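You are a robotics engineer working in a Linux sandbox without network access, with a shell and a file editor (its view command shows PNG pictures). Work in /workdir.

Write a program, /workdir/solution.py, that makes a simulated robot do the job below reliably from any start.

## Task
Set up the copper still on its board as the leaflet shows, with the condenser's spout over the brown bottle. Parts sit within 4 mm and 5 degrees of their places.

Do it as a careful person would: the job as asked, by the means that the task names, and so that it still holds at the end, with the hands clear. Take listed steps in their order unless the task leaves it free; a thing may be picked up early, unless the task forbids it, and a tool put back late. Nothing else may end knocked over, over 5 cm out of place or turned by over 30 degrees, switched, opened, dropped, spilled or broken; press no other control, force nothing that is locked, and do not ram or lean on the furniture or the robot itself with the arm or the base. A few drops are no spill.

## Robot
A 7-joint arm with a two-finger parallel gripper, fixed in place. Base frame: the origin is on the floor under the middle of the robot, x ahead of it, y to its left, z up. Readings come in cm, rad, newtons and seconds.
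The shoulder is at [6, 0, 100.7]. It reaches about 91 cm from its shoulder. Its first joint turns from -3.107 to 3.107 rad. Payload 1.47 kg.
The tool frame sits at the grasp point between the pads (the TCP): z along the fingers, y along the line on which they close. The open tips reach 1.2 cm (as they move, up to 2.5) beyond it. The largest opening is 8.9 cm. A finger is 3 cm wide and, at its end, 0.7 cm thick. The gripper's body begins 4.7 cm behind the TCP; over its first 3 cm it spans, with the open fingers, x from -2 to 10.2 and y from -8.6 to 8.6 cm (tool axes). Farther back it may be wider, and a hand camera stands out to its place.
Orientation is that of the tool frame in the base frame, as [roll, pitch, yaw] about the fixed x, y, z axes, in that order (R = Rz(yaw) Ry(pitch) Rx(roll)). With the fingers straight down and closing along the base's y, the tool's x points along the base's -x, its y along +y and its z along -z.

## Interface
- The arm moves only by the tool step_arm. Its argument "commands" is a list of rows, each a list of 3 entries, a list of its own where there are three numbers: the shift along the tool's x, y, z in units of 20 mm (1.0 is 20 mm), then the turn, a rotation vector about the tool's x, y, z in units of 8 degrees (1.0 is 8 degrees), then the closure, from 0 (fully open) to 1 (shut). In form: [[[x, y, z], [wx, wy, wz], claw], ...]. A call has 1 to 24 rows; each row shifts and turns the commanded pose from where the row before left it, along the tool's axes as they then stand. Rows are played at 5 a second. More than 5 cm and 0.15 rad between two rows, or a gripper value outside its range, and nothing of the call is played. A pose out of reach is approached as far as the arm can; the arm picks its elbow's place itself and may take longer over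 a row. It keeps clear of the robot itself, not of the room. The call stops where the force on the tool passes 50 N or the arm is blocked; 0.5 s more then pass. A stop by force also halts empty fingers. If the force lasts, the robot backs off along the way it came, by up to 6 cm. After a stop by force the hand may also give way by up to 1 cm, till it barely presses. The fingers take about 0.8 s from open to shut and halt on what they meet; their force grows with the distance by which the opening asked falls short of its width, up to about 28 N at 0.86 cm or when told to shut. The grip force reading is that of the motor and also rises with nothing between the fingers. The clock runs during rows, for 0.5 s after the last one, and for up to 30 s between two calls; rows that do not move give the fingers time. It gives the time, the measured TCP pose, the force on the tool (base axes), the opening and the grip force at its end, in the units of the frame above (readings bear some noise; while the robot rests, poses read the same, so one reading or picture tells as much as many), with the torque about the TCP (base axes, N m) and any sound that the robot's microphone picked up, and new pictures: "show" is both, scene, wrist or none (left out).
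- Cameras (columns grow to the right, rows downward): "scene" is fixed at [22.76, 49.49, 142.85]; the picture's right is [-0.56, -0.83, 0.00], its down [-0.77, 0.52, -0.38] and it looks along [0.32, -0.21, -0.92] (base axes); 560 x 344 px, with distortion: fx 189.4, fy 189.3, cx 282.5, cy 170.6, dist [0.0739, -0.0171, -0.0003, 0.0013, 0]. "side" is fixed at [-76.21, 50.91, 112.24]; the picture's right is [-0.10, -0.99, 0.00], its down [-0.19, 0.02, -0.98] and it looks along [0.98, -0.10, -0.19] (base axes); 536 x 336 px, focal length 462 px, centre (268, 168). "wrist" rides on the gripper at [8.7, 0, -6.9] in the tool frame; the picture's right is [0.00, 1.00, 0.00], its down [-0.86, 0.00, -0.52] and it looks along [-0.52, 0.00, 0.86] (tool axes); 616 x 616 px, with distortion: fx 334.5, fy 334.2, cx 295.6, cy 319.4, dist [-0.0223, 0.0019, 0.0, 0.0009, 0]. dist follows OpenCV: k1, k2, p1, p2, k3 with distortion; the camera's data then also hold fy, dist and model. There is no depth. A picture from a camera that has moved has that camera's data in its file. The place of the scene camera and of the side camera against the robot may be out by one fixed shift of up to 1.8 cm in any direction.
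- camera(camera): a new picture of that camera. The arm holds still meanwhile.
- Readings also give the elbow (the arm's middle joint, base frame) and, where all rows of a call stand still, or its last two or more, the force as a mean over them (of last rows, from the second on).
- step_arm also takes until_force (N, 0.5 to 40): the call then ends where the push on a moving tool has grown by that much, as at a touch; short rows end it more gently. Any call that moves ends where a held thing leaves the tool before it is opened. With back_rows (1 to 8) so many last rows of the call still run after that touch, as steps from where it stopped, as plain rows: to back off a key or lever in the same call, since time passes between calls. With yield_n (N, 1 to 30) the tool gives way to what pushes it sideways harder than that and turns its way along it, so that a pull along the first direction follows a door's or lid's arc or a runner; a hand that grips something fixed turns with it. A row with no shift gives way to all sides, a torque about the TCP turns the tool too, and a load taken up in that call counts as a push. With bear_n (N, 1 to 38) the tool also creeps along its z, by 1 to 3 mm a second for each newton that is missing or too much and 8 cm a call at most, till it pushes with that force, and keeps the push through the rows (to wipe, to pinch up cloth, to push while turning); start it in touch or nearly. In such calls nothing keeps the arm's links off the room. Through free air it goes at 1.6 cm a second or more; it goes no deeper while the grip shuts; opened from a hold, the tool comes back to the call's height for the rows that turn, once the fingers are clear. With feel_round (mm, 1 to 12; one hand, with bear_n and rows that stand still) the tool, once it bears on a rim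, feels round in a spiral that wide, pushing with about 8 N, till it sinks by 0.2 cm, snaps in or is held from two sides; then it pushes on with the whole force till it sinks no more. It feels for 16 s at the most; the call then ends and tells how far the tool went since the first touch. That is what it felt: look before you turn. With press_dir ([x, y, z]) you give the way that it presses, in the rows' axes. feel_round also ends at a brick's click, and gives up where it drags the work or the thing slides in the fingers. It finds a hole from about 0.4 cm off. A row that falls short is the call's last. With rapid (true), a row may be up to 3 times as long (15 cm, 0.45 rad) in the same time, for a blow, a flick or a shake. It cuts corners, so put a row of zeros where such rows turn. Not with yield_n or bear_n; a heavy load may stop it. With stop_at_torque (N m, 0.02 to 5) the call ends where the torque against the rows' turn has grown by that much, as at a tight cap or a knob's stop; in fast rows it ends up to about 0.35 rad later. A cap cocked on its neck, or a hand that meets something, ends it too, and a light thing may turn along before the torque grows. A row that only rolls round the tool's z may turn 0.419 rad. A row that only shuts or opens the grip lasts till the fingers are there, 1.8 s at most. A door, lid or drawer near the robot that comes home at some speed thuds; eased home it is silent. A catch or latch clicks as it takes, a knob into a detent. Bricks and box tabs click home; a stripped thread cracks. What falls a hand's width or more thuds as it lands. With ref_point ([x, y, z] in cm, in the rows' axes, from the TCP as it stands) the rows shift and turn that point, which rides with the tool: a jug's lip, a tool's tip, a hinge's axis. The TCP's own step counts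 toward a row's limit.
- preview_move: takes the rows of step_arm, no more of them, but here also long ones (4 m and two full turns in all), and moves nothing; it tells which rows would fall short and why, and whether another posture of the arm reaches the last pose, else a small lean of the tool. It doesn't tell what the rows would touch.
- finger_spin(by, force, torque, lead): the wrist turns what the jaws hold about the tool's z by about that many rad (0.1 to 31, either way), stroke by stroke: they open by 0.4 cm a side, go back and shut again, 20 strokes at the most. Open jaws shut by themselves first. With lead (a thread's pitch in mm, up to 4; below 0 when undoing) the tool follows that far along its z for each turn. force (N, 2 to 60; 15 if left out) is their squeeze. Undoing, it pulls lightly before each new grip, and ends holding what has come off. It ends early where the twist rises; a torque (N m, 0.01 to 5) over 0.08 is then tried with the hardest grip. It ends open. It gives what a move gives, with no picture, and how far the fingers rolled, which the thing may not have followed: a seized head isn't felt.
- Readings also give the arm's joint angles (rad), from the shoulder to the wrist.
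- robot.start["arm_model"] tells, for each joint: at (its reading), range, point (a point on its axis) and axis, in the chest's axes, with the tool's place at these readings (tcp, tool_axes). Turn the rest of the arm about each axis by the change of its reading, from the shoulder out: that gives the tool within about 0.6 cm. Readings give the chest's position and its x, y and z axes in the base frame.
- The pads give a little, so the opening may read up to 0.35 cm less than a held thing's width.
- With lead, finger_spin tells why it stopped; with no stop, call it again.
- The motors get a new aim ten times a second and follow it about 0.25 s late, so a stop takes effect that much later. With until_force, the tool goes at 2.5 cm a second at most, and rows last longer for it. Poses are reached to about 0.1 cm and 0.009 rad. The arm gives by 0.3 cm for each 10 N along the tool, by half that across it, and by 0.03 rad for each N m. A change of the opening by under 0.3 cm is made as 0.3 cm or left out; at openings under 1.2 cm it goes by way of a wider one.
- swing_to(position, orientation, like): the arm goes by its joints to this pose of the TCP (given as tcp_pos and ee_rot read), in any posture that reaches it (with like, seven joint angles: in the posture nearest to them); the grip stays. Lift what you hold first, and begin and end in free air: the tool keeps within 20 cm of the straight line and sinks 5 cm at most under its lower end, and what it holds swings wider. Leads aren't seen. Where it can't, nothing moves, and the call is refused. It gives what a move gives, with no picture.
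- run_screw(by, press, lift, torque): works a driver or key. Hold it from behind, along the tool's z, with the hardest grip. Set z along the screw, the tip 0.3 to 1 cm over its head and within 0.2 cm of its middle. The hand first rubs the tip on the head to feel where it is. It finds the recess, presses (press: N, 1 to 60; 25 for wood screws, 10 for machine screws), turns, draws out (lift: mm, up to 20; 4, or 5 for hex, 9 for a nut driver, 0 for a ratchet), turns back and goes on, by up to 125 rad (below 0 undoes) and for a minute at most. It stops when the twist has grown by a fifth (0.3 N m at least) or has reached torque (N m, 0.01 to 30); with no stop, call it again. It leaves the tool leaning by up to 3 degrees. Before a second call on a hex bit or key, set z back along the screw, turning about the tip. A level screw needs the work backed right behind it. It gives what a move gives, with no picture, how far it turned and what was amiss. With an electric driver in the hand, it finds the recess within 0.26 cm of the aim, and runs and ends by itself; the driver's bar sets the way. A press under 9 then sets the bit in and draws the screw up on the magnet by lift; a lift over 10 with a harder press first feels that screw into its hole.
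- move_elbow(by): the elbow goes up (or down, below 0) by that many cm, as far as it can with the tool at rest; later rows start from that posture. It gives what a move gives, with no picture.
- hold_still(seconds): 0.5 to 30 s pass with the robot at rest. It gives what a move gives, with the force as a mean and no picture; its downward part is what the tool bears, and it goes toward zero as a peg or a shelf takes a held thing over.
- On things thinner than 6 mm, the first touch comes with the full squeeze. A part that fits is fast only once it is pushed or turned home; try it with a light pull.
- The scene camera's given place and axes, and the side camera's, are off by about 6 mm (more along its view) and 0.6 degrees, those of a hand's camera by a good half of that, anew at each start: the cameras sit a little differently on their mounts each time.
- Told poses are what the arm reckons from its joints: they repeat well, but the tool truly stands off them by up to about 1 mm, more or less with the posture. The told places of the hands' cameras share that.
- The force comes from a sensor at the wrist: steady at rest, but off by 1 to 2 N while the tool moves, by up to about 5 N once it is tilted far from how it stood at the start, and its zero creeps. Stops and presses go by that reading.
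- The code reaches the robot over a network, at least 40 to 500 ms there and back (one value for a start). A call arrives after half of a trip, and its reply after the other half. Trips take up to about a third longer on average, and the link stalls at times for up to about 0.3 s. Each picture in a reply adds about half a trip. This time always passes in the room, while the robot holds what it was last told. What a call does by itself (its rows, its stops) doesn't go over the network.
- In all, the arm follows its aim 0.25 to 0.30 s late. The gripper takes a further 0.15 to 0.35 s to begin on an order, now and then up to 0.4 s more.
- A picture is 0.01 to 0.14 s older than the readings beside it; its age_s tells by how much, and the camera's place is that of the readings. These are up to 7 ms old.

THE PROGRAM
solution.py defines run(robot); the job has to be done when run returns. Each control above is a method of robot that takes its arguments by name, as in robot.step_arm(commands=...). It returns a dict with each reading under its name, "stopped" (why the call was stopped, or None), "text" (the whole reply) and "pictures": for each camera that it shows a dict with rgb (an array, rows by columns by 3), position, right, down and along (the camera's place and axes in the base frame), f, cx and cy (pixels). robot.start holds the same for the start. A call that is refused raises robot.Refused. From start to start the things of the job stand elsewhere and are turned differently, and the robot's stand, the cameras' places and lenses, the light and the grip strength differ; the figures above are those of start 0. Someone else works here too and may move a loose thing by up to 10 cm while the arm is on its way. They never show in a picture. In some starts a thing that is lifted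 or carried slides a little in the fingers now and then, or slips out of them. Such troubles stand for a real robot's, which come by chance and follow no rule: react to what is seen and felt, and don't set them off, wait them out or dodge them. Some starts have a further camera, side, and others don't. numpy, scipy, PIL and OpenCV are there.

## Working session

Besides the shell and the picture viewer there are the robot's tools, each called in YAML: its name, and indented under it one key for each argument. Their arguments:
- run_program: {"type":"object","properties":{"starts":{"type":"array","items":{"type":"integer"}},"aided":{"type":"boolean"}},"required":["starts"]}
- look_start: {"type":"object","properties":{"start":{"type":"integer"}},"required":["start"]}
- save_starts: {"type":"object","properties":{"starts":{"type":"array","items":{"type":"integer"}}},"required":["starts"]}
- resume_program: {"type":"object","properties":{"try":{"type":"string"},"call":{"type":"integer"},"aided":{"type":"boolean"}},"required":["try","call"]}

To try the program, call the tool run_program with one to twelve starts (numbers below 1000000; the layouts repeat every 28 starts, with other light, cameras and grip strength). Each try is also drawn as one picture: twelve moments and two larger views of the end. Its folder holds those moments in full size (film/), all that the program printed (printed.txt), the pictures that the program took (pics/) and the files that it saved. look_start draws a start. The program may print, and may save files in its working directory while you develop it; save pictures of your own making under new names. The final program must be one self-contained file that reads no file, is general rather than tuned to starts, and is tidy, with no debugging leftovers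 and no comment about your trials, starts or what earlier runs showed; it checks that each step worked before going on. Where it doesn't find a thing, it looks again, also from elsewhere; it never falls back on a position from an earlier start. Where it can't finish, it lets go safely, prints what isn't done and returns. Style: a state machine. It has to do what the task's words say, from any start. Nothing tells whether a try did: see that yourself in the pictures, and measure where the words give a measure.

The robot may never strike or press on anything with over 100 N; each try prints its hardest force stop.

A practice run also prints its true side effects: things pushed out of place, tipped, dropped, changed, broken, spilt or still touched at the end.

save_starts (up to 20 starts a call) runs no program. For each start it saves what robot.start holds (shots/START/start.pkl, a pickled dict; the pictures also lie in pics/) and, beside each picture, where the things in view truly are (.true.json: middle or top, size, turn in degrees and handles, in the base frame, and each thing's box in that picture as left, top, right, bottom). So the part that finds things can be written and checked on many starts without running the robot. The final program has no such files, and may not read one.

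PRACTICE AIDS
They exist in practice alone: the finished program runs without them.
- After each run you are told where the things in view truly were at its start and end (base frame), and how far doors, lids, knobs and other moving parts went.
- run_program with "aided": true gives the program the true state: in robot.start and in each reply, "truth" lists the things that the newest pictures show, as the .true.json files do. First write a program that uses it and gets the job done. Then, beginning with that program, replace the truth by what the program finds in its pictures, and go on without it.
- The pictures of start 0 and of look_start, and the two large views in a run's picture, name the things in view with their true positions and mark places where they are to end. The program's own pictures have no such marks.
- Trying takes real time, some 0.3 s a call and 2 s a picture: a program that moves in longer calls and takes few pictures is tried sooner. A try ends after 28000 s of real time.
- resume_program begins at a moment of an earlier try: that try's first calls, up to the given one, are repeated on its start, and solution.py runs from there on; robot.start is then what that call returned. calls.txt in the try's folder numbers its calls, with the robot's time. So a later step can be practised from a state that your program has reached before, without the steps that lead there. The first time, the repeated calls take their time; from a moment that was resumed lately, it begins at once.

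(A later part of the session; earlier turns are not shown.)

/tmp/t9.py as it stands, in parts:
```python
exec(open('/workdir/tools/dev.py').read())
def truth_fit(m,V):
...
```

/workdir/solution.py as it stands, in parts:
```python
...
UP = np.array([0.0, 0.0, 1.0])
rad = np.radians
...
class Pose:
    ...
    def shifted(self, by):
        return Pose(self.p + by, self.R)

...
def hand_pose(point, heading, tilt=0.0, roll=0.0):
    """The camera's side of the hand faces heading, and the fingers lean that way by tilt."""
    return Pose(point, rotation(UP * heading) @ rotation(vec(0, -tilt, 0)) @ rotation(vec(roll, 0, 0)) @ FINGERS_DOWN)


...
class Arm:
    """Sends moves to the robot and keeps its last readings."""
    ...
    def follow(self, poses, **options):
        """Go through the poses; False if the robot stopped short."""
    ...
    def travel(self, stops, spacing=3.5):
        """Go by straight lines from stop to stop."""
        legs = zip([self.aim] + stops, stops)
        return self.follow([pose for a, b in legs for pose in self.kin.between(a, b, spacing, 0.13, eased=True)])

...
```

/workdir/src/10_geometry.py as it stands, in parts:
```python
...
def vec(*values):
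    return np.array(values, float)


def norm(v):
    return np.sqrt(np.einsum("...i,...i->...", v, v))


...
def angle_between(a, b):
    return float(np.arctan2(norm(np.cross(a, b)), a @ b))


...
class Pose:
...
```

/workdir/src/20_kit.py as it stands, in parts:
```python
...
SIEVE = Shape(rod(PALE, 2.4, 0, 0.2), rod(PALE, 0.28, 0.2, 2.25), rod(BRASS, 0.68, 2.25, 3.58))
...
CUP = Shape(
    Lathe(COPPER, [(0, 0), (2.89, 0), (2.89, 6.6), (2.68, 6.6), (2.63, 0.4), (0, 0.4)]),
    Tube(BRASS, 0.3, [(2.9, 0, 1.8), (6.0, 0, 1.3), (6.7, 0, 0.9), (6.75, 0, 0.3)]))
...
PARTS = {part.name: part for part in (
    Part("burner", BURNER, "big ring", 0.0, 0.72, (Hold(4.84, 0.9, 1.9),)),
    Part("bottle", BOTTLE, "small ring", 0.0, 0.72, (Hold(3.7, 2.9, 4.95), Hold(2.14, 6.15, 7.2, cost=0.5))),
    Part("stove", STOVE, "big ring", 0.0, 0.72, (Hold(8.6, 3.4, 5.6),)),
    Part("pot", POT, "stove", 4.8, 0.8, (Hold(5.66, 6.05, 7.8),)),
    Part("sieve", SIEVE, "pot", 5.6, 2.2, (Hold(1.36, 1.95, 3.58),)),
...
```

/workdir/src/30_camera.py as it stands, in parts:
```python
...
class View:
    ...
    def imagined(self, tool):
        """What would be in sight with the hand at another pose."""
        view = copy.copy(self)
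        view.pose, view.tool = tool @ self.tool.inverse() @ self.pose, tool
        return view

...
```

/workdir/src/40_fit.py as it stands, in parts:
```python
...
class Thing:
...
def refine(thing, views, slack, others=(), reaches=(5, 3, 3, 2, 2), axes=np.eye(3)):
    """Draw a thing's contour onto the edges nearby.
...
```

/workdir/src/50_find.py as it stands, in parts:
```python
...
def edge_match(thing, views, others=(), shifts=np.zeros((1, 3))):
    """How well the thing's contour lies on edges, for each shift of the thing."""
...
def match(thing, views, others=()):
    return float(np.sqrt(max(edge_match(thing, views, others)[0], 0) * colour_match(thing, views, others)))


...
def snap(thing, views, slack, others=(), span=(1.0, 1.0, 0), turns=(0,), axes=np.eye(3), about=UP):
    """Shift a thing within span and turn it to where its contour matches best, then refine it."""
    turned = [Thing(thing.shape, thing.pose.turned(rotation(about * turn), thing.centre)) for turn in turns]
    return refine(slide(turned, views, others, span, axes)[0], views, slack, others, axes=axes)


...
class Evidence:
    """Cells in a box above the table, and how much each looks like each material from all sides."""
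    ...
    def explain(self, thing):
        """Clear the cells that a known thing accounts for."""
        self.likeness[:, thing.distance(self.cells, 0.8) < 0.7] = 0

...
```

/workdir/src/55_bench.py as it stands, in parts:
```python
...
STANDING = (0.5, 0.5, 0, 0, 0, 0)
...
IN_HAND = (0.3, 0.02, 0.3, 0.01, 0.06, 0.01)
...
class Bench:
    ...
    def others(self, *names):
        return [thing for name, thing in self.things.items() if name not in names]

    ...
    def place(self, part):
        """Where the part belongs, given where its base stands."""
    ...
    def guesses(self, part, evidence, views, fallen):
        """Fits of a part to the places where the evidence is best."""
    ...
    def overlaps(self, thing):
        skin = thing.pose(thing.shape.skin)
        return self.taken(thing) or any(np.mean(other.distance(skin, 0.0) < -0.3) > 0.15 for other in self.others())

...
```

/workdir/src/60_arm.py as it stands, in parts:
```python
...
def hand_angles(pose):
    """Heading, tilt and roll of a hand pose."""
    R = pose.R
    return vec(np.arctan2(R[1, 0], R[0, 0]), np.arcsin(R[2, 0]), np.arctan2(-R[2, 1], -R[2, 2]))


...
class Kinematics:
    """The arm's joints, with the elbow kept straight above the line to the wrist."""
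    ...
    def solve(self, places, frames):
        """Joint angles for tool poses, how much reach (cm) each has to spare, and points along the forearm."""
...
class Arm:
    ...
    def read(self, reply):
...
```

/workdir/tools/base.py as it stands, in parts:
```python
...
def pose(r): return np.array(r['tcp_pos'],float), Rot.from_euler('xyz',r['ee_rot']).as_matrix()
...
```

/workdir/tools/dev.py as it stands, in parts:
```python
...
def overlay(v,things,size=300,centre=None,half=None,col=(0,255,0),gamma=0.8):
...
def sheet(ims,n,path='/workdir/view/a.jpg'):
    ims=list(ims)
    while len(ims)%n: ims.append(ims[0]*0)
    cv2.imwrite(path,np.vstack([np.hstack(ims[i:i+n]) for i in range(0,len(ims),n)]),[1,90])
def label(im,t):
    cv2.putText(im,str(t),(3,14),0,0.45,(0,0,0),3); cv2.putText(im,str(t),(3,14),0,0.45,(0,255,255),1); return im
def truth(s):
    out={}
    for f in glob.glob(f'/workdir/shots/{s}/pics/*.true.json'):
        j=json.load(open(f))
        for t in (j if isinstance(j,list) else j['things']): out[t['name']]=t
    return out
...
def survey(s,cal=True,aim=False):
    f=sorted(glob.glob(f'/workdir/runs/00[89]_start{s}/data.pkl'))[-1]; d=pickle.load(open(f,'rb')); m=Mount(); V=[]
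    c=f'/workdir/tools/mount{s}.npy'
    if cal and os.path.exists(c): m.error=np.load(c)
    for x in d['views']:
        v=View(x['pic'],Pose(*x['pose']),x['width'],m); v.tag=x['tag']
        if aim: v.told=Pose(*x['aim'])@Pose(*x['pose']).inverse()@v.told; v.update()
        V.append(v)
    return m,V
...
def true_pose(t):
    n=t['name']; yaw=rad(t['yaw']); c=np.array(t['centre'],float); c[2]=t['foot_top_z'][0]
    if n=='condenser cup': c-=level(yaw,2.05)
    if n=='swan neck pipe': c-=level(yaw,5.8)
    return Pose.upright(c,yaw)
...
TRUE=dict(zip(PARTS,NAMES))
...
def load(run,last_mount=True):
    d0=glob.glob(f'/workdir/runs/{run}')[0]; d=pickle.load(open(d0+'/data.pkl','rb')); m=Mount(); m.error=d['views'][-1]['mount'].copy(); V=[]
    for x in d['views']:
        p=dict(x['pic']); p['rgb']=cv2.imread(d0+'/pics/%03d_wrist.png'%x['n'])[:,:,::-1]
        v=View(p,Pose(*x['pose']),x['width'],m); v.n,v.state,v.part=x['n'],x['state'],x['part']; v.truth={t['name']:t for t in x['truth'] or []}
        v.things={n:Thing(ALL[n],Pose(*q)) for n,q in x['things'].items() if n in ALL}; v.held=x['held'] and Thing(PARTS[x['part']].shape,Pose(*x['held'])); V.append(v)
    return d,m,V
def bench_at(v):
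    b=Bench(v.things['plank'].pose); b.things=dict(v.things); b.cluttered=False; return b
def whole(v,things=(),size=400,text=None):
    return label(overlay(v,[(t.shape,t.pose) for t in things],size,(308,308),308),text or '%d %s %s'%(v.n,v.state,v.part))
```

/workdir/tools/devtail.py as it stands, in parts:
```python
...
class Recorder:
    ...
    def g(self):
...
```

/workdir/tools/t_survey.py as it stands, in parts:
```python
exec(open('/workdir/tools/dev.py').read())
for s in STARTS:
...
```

```bash
cd /workdir; python - <<'E'
s=open('tools/dev.py').read()
s=s.replace("""    for x in d['views']:
        p=dict(x['pic']); p['rgb']=cv2.imread(d0+'/pics/%03d_wrist.png'%x['n'])[:,:,::-1]""","""    F=sorted(glob.glob(d0+'/pics/*_wrist.png'),key=lambda f:int(f.split('/')[-1].split('_')[0]))[-len(d['views']):]
    for x,f in zip(d['views'],F):
        p=dict(x['pic']); p['rgb']=cv2.imread(f)[:,:,::-1]""")
open('tools/dev.py','w').write(s)
E
python /tmp/t9.py
```

```text
2 A [-7.    0.86  1.11  0.08 -0.35 -0.45] zboard 72.98 zsift 73.28 
  T [-7.3  -0.31  0.29  0.11 -0.4  -0.48] world [ 0.08 -0.    0.01]
5 A [  3.18 -10.32  -0.58   0.03   0.01   0.03] zboard 72.95 zsift 73.19 
  T [  3.75 -10.49  -0.71   0.01   0.02  -0.03] world [ 0.06 -0.    0.05]
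6 A [-0.17 -1.3   0.55  0.11  0.09 -0.31] zboard 72.86 zsift 72.99 
  T [-1.25 -0.01 -1.79  0.04  0.04 -0.38] world [ 0.12 -0.12 -0.06]
7 A [-1.89 -0.67 -3.38  0.04  0.17  0.34] zboard 72.90 zsift 73.01 
  T [ 0.05  1.88 -4.43  0.01  0.25  0.28] world [-0.07 -0.    0.01]
9 A [ 0.61 -0.8   0.03  0.09  0.05  0.08] zboard 72.96 zsift 73.05 
  T [-0.59  0.07  0.19  0.03  0.03  0.03] world [-0.07  0.07 -0.  ]
10 A [-2.5  -0.76  0.28  0.17 -0.14 -0.19] zboard 72.95 zsift 73.09 
  T [-3.72 -2.58  1.42  0.2  -0.19 -0.2 ] world [ 0.    0.05 -0.03]
11 A [ 4.46  5.66 -2.41 -0.27 -0.13 -0.08] zboard 72.89 zsift 73.34 
  T [ 7.16  3.33 -2.68 -0.19 -0.1  -0.13] world [ 0.06 -0.04  0.02]
```

```bash
cd /workdir; cat > /tmp/t10.py <<'E'
exec(open('/workdir/tools/dev.py').read())
d,m,V=load('014_start10'); ims=[]
for n in PARTS:
    v=[v for v in V if v.state=='carry' and v.part==n][1]; w=v.imagined(Pose())
    fit=refine(v.held,[w],IN_HAND); print(n,fit.pose.p-v.held.pose.p,round(np.degrees(angle_between(fit.pose.axis,v.held.pose.axis)),1),'%.2f %.2f'%(edge_match(v.held,[w])[0],edge_match(fit,[w])[0]))
    ims.append(label(overlay(w,[(v.held.shape,v.held.pose)],400,gamma=0.7),n))
sheet(ims,4)
E
python /tmp/t10.py
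```

```text
burner [-0.06  0.02 -0.14] 0.2 0.07 0.31
bottle [-0.1   0.   -0.06] 0.8 0.22 0.30
stove [-0.06  0.02  0.02] 0.3 0.37 0.39
pot [0.05 0.01 0.02] 0.4 0.35 0.33
sieve [-0.23 -0.01  0.08] 1.3 0.31 0.36
column [ 0.23 -0.    0.1 ] 4.0 -0.00 0.15
head [ 0.13  0.01 -0.08] 0.4 0.28 0.27
cup [-0.01  0.02 -0.01] 0.1 0.25 0.26
coil [-0.03  0.04 -0.11] 0.7 0.29 0.30
pipe [-0.11  0.02  0.16] 0.5 0.32 0.33
thermometer [-0.09  0.    0.04] 0.9 0.26 0.28
```

View /workdir/view/a.jpg

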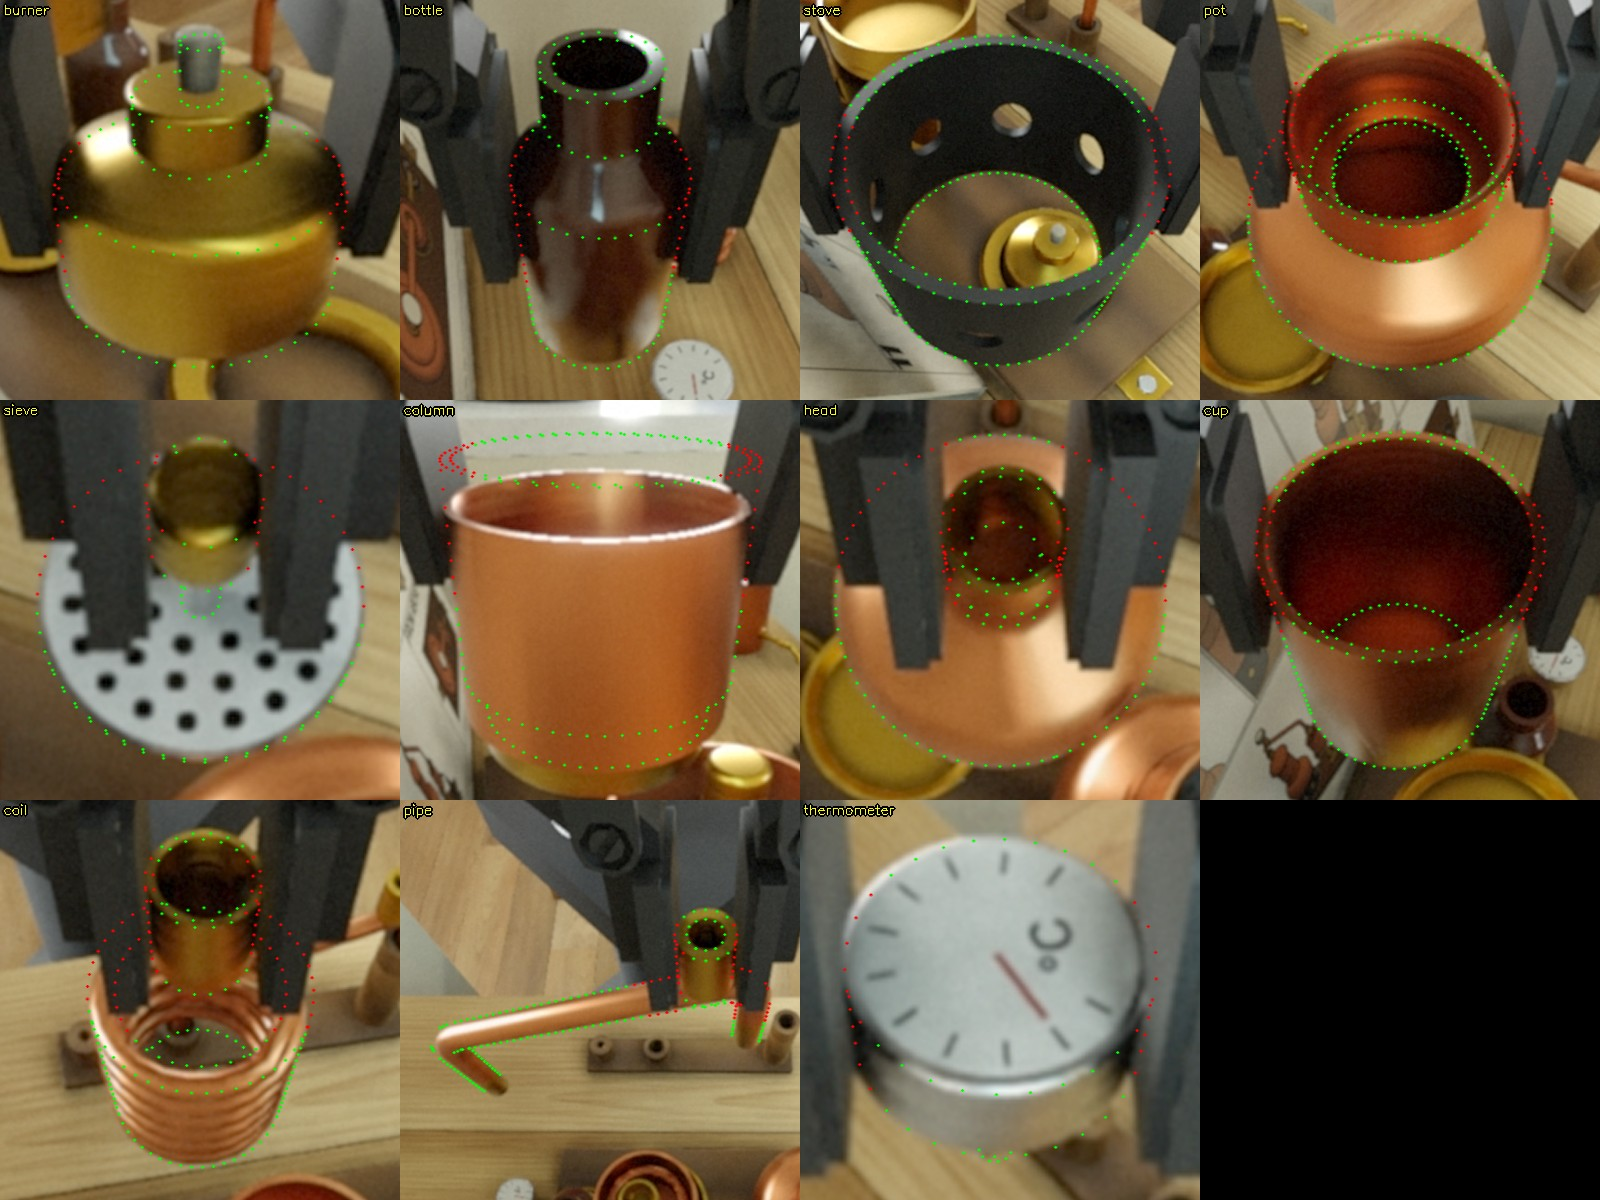

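```bash
cd /workdir; cat > tools/slides.py <<'E'
exec(open('/workdir/tools/dev.py').read())
for d0 in sorted(glob.glob('/workdir/runs/%s*'%sys.argv[1])):
    d=pickle.load(open(d0+'/data.pkl','rb')); out=[]
    for x in d['views']:
        if x['held']:
            t={t['name']:t for t in x['truth'] or []}.get(TRUE[x['part']])
            if t:
                P=Pose(*x['pose'])@Pose(*x['held']); sh=PARTS[x['part']].shape
                c=P(vec({'cup':2.05,'pipe':5.8}.get(x['part'],0),0,sh.height/2)); e=np.array(t['centre'])-c
                if abs(e[2])>0.33 or norm(e[:2])>0.35 or abs(t['tilt']-np.degrees(P.lean))>1.5: out.append('%d %s world %s tool %s tilt %d/%.0f handtilt %.0f w %.2f'%(x['n'],x['part'],e,e@x['pose'][1],t['tilt'],np.degrees(P.lean),np.degrees(hand_angles(Pose(*x['pose']))[1]),x['width']))
    print(d0.split('/')[-1],*out,sep='\n   ')
E
python tools/slides.py 014; tail -n +$(grep -n '#181' runs/014_start8/log.txt | cut -d: -f1) runs/014_start8/log.txt | cut -c1-200 | head -24
```

```text
014_start10
   134 column world [-0.    0.03 -0.76] tool [0.37 0.03 0.67] tilt 0/0 handtilt -30 w 5.47
   136 column world [ 0.03 -0.01 -0.8 ] tool [0.38 0.02 0.71] tilt 0/0 handtilt -30 w 5.47
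   138 column world [ 0.   -0.02 -0.81] tool [ 0.39 -0.01  0.71] tilt 0/0 handtilt -30 w 5.47
014_start11
014_start2
014_start5
014_start6
   77 stove world [-0.02  0.11 -0.35] tool [ 0.05 -0.03  0.37] tilt 0/0 handtilt 10 w 8.43
   120 pot world [ 0.03  0.13 -0.38] tool [ 0.06 -0.03  0.4 ] tilt 0/0 handtilt 10 w 5.47
   122 pot world [-0.1   0.14 -0.39] tool [ 0.01 -0.15  0.4 ] tilt 0/0 handtilt 10 w 5.47
   202 cup world [-0.02  0.37 -0.16] tool [0.36 0.07 0.16] tilt 1/0 handtilt 0 w 5.68
   204 cup world [ 0.03  0.48 -0.18] tool [0.45 0.15 0.18] tilt 1/0 handtilt 0 w 5.68
014_start7
014_start8
   53 burner world [0.14 0.   0.58] tool [ 0.2   0.09 -0.55] tilt 14/0 handtilt 10 w 4.80
   55 burner world [ 0.09 -0.08  0.57] tool [ 0.16  0.1  -0.55] tilt 14/0 handtilt 10 w 4.80
   57 burner world [ 0.04 -0.04  0.56] tool [ 0.13  0.05 -0.54] tilt 14/0 handtilt 10 w 4.80
   119 stove world [-0.    0.06 -0.33] tool [ 0.06 -0.01  0.33] tilt 0/0 handtilt -0 w 8.43
   121 stove world [-0.    0.04 -0.33] tool [ 0.04 -0.01  0.33] tilt 0/0 handtilt -0 w 8.43
   123 stove world [-0.03  0.05 -0.4 ] tool [ 0.05 -0.03  0.4 ] tilt 0/0 handtilt -0 w 8.43
014_start9
    #181 step_arm until None [41.04 47.49 85.69] F [-0.3  0.  -0.1] T [-0.02 -0.04  0.02] w 4.53 foot 7.41 | stopped in row 4: the held thing left the tool 
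 181   311s carry     cpu  0.3 -> dropped 
 181   311s dropped   cpu  0.0 -> look_again 
 190   328s look_again cpu  1.1 -> identify 
 190   328s identify  cpu  1.2 -> choose missing [] fallen []
 190   328s choose    cpu  0.3 -> approach column cost 2.0 hand [-175.  -15.   -0.]
 194   336s approach  cpu  0.9 -> grasp column err [ 0.   -0.02 -0.06] tilt 0 yaw 73 at [12.24 15.08  0.  ]
    #196 step_arm until 4.0 [41.14 44.2  85.25] F [-0.2  0.6  1.5] T [-0.09  0.02 -0.01] w 7.29  | stopped in row 2: touch 
 198   341s grasp     cpu  0.0 -> look_again w 7.32
 207   356s look_again cpu  1.2 -> identify 
 207   356s identify  cpu  1.1 -> choose missing [] fallen []
 207   356s choose    cpu  0.3 -> approach column cost 2.0 hand [-175.  -15.   -0.]
    #210 step_arm until None [44.2  41.44 88.19] F [-0.9 -0.6  0.9] T [ 0.03 -0.08 -0.03] w 7.29  | stopped in row 9: the force on the tool passed its limit at 50 N (the readings are from after the st
 210   362s approach  cpu  0.8 -> choose column err [-0.06  0.   -0.06] tilt 0 yaw 73 at [12.21 15.14  0.  ]
 210   362s choose    cpu  0.3 -> approach column cost 2.0 hand [-175.  -15.   -0.]
    #213 step_arm until None [40.48 41.14 88.07] F [-0.7 -0.8  6.3] T [-0.25  0.22  0.  ] w 7.44  | stopped in row 8: the force on the tool passed its limit at 68 N (the readings are from after the st
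 213   366s approach  cpu  0.7 -> choose column err [-0.06  0.   -0.06] tilt 0 yaw 73 at [12.21 15.14  0.  ]
 213   366s choose    cpu  0.3 -> approach column cost 2.0 hand [-175.  -15.   -0.]
    #216 step_arm until None [37.96 40.9  85.49] F [-0.7  3.3  5.6] T [-0.36  0.11 -0.05] w 7.68  | stopped in row 9: the force on the tool passed its limit at 62 N (the readings are from after the st
 216   371s approach  cpu  0.7 -> choose column err [-0.06  0.   -0.06] tilt 0 yaw 73 at [12.21 15.14  0.  ]
 216   371s choose    cpu  0.3 -> approach column cost 2.0 hand [-175.  -15.   -0.]
    #219 step_arm until None [36.37 40.71 79.07] F [ 0.   1.3 -0.8] T [-0.15  0.05  0.03] w 8.64  | stopped in row 9: the force on the tool passed its limit at 63 N (the readings are from after the st
 219   376s approach  cpu  0.7 -> choose column err [-0.06  0.   -0.06] tilt 0 yaw 73 at [12.21 15.14  0.  ]
 219   376s choose    cpu  0.3 -> approach column cost 2.0 hand [-175.  -15.   -0.]
```

```bash
cd /workdir; cat > /tmp/t11.py <<'E'
exec(open('/workdir/tools/dev.py').read())
d,m,V=load('014_start8'); ims=[]; kin=Kinematics(d['start'])
for v in V:
    if 165<v.n<212:
        j=kin.solve(v.tool.p[None],v.tool.R[None]); print(v.n,v.state,v.tool.p,np.degrees(hand_angles(v.tool)).round(),j[0][0],j[1])
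        if v.n in (176,180,192,194,207,209): ims.append(whole(v,[v.things[n] for n in ('column','pot','leaflet','head') if n in v.things],480))
sheet(ims,3)
E
python /tmp/t11.py; sed -n 176,211p runs/014_start8/calls.txt | tr '\n' ';'
```

```text
170 check [40.5  36.91 95.53] [ 65. -16.   0.] [ 0.85  0.35  0.    1.6  -0.07  1.47 -0.26] [10.47]
172 approach [37.94 49.03 92.95] [-165.  -15.    0.] [ 1.05  0.29  0.    1.84 -0.25  0.84 -2.2 ] [13.04]
174 approach [40.26 51.37 83.37] [165. -30.  -0.] [ 1.13  0.6   0.    1.67 -0.69  0.9  -1.3 ] [11.93]
180 carry [43.23 50.56 79.04] [165. -30.  -0.] [ 1.07  0.69  0.    1.65 -0.74  0.81 -1.28] [11.5]
186 look_again [38.1  47.24 95.88] [ 3. 15. -0.] [ 1.05  0.24  0.    1.81 -0.27  0.96  1.13] [14.71]
188 look_again [35.88 40.12 94.27] [53. 30. -0.] [ 0.93 -0.13  0.    2.48 -0.01  0.27  0.01] [2.38]
190 look_again [43.95 36.12 95.63] [103.  15.  -0.] [ 0.67  0.11  0.    1.98  0.29  0.95 -1.29] [16.08]
192 approach [38.91 45.29 93.62] [174.  -8.  -0.] [ 0.99  0.27  0.    1.81 -0.15  1.   -1.98] [14.56]
194 approach [41.02 44.28 86.1 ] [166.  -8.   1.] [ 0.95  0.4   0.    1.84 -0.18  0.86 -1.83] [14.26]
203 look_again [36.08 42.62 98.55] [61. -6.  2.] [ 0.95  0.24  0.    1.67  0.02  1.33 -0.12] [11.77]
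205 look_again [41.56 38.59 94.74] [108.  27.   6.] [ 0.65  0.17  0.    1.96  0.57  1.04 -1.57] [16.57]
207 look_again [46.98 41.87 95.19] [144.  21.   6.] [ 0.67  0.58  0.    1.29  0.32  1.49 -1.92] [5.53]
209 approach [46.71 41.79 95.24] [146.  20.   5.] [ 0.68  0.57  0.    1.31  0.3   1.47 -1.95] [5.8]
176 305.8 s step_arm;177 307.0 s step_arm;178 308.2 s step_arm;179 309.4 s step_arm;180 309.6 s camera;181 311.2 s step_arm;182 312.6 s step_arm;183 314.2 s step_arm;184 319.9 s step_arm;185 321.7 s step_arm;186 321.8 s camera;187 324.7 s step_arm;188 324.8 s camera;189 327.8 s step_arm;190 327.8 s camera;191 332.7 s step_arm;192 332.8 s camera;193 336.2 s step_arm;194 336.3 s camera;195 337.8 s step_arm;196 338.8 s step_arm;197 340.4 s step_arm;198 341.2 s step_arm;199 342.7 s step_arm;200 344.0 s step_arm;201 348.2 s step_arm;202 350.4 s step_arm;203 350.5 s camera;204 353.5 s step_arm;205 353.6 s camera;206 356.0 s step_arm;207 356.1 s camera;208 358.9 s step_arm;209 359.0 s camera;210 361.8 s step_arm;211 363.6 s step_arm;
```

```bash
cd /workdir; cat > /tmp/probe.py <<'E'


np.set_printoptions(precision=2, suppress=True, linewidth=200)
def run(robot):
    arm = Arm(robot); kin = arm.kin
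    def show(tag):
        j = kin.solve(arm.pose.p[None], arm.pose.R[None])[0][0]
        print(tag, 'aim err', arm.pose.p - arm.aim.p, np.degrees(hand_angles(arm.pose)).round(), 'j', arm.joints, 'ik', j, 't', arm.reply['time_s'], arm.reply['stopped'], '|', arm.reply['text'].split('time_s')[0][:300].strip())
    show('start')
    arm.travel([arm.aim.shifted(UP * 12)]); show('up')
    arm.read(robot.move_elbow(by=30)); show('elbow')
    H = lambda p, h, t, r=0: hand_pose(vec(*p), rad(h), rad(t), rad(r))
    for h in (150, 190, 215):
        arm.travel([H((40, 42, 106), h, -15)]); show(h)
        arm.read(robot.move_elbow(by=30)); show('elbow')
    for k in range(2):
        arm.follow([H((40, 42, 106), 215 + 50 * k + 5 * i, -15) for i in range(1, 11)]); show('over')
    print(arm.reply['text'][-500:])
    arm.aim = arm.pose
    arm.travel([arm.aim.shifted(UP * 3)]); show('up')
    arm.travel([H((40, 42, 110), 50, 10)]); show('back')
    arm.read(robot.move_elbow(by=30)); show('elbow')
E
cat src/[1-7]*.py /tmp/probe.py > solution.py
```

```text
(no output)
```

resume_program:
  try: "014_start8"
  call: 190

```text
start 8: the program ran to its end; ended at 348 s after 13 calls; force stops 0; side effects: none; picture: runs/015_start8/film.png
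truly, at the start (base frame, cm): spirit burner middle [27.4, 30.6, 75.1], turned 105.0 degrees; stove ring middle [23.2, 51.2, 75.8], turned -38.0 degrees; copper pot middle [11.9, 42.4, 76.9], turned -11.0 degrees; herb sieve middle [22.0, 36.0, 74.8], turned -53.0 degrees; herb column middle [43.5, 50.5, 75.6], turned -26.0 degrees; onion head middle [31.9, 58.2, 76.6], turned -146.0 degrees; receiver bottle middle [53.4, 11.8, 76.6], turned -60.0 degrees; condenser cup middle [56.1, 0.6, 76.3], turned -130.0 degrees; cooling coil middle [37.9, 23.5, 77.5], turned -62.0 degrees; swan neck pipe middle [33.8, 19.6, 79.7], turned -45.0 degrees; dial thermometer middle [50.1, 16.5, 74.8], turned -123.0 degrees; mug middle [70.0, -31.8, 95.7], turned -45.0 degrees
truly, at the end (base frame, cm): spirit burner middle [39.9, 35.6, 76.7], turned 76.0 degrees; stove ring middle [39.7, 35.6, 77.4], turned -39.0 degrees; copper pot middle [39.6, 35.5, 83.3], turned -17.0 degrees; herb sieve middle [39.8, 35.5, 86.8], turned -53.0 degrees; herb column middle [43.0, 49.7, 75.6], turned -28.0 degrees; onion head middle [31.9, 58.2, 76.6], turned -146.0 degrees; receiver bottle middle [52.6, 22.7, 78.2], turned -69.0 degrees; condenser cup middle [56.1, 0.6, 76.3], turned -130.0 degrees; cooling coil middle [37.9, 23.5, 77.5], turned -62.0 degrees; swan neck pipe middle [33.8, 19.6, 79.7], turned -45.0 degrees; dial thermometer middle [50.1, 16.5, 74.8], turned -123.0 degrees; still leaflet middle [62.7, 31.2, 87.5], turned -48.0 degrees
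truly, parts that move: kettle lid turns from 0 (shut) to 82 (open) degrees: -0 at the start, -0 to -0 on the way, -0 at the end; kettle switch turns from 0 (shut) to 14 (open) degrees: 0 at the start, 0 to 0 on the way, 0 at the end
-0.] j [ 2.5  -0.55 -1.49  1.7  -0.37  1.3  -0.77] ik [ 0.66  0.05  0.    1.71  0.25  1.27 -1.21] t 329.7 None | 
elbow aim err [0.   0.19 0.08] [103.  15.  -0.] j [ 2.62 -0.17 -1.87  1.71  0.07  1.25 -1.08] ik [ 0.66  0.06  0.    1.7   0.25  1.28 -1.2 ] t 331.0 None | 
150 aim err [ 0.85 -1.07  0.43] [142.  -9.   0.] j [ 3.06 -0.74 -1.56  1.45 -0.88  1.75 -1.07] ik [ 0.94  0.21  0.    1.51 -0.16  1.43 -1.51] t 333.2 None | 
elbow aim err [ 0.88 -1.11  0.42] [142.  -9.   0.] j [ 3.06 -0.71 -1.59  1.45 -0.85  1.72 -1.09] ik [ 0.94  0.21  0.    1.51 -0.16  1.43 -1.51] t 334.2 None | 
190 aim err [ 0.9  -1.09  0.41] [-179.  -11.   -4.] j [ 2.84 -0.82 -1.36  1.67 -0.97  1.58 -1.69] ik [ 0.91  0.06  0.    1.74 -0.11  1.18 -2.22] t 336.6 None | 
elbow aim err [ 0.87 -1.09  0.41] [-179.  -11.   -4.] j [ 2.87 -0.19 -1.86  1.73 -0.32  1.21 -2.08] ik [ 0.91  0.06  0.    1.74 -0.11  1.18 -2.22] t 338.1 None | 
215 aim err [ 0.93 -1.12  0.4 ] [-155.  -13.   -5.] j [ 2.52 -0.18 -1.56  1.82 -0.23  1.09 -2.56] ik [ 0.87  0.01  0.    1.82 -0.01  1.07 -2.72] t 339.9 None | 
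elbow aim err [ 0.9  -1.11  0.4 ] [-155.  -13.   -5.] j [ 2.52 -0.18 -1.56  1.82 -0.23  1.09 -2.56] ik [ 0.87  0.01  0.    1.83 -0.01  1.07 -2.72] t 340.8 None | 
over aim err [ 0.85 -1.03  0.44] [-105.  -17.   -5.] j [ 2.66 -0.93 -1.3   1.76 -0.82  1.36 -3.06] ik [0.78 0.02 0.   1.81 0.26 1.11 2.5 ] t 343.4 None | 
over aim err [ 0.78 -1.09  0.4 ] [-92. -19.  -5.] j [ 3.06 -1.61 -0.8   1.67 -1.46  2.01 -3.06] ik [0.76 0.05 0.   1.77 0.31 1.16 2.24] t 344.8 None | 
323, -1.602]
wrist_force: [-0.2, 0.4, -0.1]
torque: [-0.06, -0.02, -0.03]
grip_width: 8.88
grip_force: 0.0
joint angles: [3.061, -1.611, -0.799, 1.672, -1.461, 2.014, -3.061]
elbow: [35.61, 1.4, 103.18]
out of reach, approached as far as the arm can: row 4 (row 4: joint 1, 7 at its end (1 is at the shoulder); short by 0.1 cm and 0.087 rad)
joints allow a turn about the tool's z of: [6.283, 0.0]
chest position: [-0.01, -0.02, 100.69]
chest axes: [[1.0, 0.0, 0.0], [0.0, 1.0, 0.0], [0.0, 0.0, 1.0]]
up aim err [-0.18 -0.02 -0.05] [-92. -18.  -4.] j [ 3.06 -1.51 -0.81  1.6  -1.4   2.   -3.06] ik [0.76 0.04 0.   1.7  0.3  1.23 2.28] t 346.2 None | 
back aim err [ 0.46 -1.18 -0.59] [-92. -19.  -4.] j [ 3.06 -1.51 -0.81  1.61 -1.4   2.   -3.05] ik [0.76 0.04 0.   1.71 0.3  1.23 2.28] t 347.2 None | 
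elbow aim err [ 0.46 -1.18 -0.6 ] [-92. -18.  -4.] j [ 3.06 -1.51 -0.81  1.61 -1.4   2.   -3.06] ik [0.76 0.04 0.   1.7  0.3  1.23 2.28] t 348.1 None |
```

```bash
cd /workdir; cat > /tmp/t12.py <<'E'
exec(open('/workdir/tools/dev.py').read())
d,m,V=load('014_start2'); W=[v for v in V if v.state=='look_again']; b=bench_at(W[0]); T=Thing(CUP,true_pose(W[0].truth['condenser cup'])); ims=[whole(v,[T],400) for v in W]
ev=Evidence(W,b.frame,(-26,-40,0),(23,40,12.5),0.6)
for th in b.others(): ev.explain(th)
for fallen in (False,True):
    G=b.guesses(PARTS['cup'],ev,W,fallen); print(sorted([(round(float(norm(g.centre-T.pose(UP*3.3))),1),round(np.degrees(g.pose.lean)),round(match(g,W,b.others()),2),round(edge_match(g,W,b.others())[0],2),b.overlaps(g)) for g in G],key=lambda x:-x[2])[:5])
d,m,V=load('014_start9'); v=[v for v in V if v.n==136][0]; b=bench_at(v); th=b.things['sieve']; fit=snap(th,[v],STANDING,b.others('sieve'),(.5,.5,0))
print(match(th,[v],b.others('sieve')),match(fit,[v],b.others('sieve')),edge_match(fit,[v],b.others('sieve')),fit.pose.p-th.pose.p,fit.pose.p-b.place(PARTS['sieve']).p, true_pose(v.truth['herb sieve']).p-th.pose.p)
ims.append(overlay(v,[(SIEVE,fit.pose)],400,half=110))
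sheet(ims,4)
E
python /tmp/t12.py | sed 's/np.float64//g'
```

```text
[(58.7, 0, 0.0, (0.0), False), (57.7, 0, 0.0, (0.0), False), (48.7, 0, 0.0, (0.0), False), (56.2, 0, 0.0, (0.0), False), (53.2, 0, 0.0, (-0.08), False)]
[(0.4, 176, 0.42, (0.33), False), (56.3, 93, 0.0, (0.0), False), (56.3, 87, 0.0, (0.0), False), (53.2, 88, 0.0, (0.0), False), (55.4, 92, 0.0, (0.0), False)]
0.2725547253889467 0.48618441849781363 [0.31] [0.1  0.41 0.  ] [0.1  0.41 0.  ] [0.14 0.37 0.04]
```

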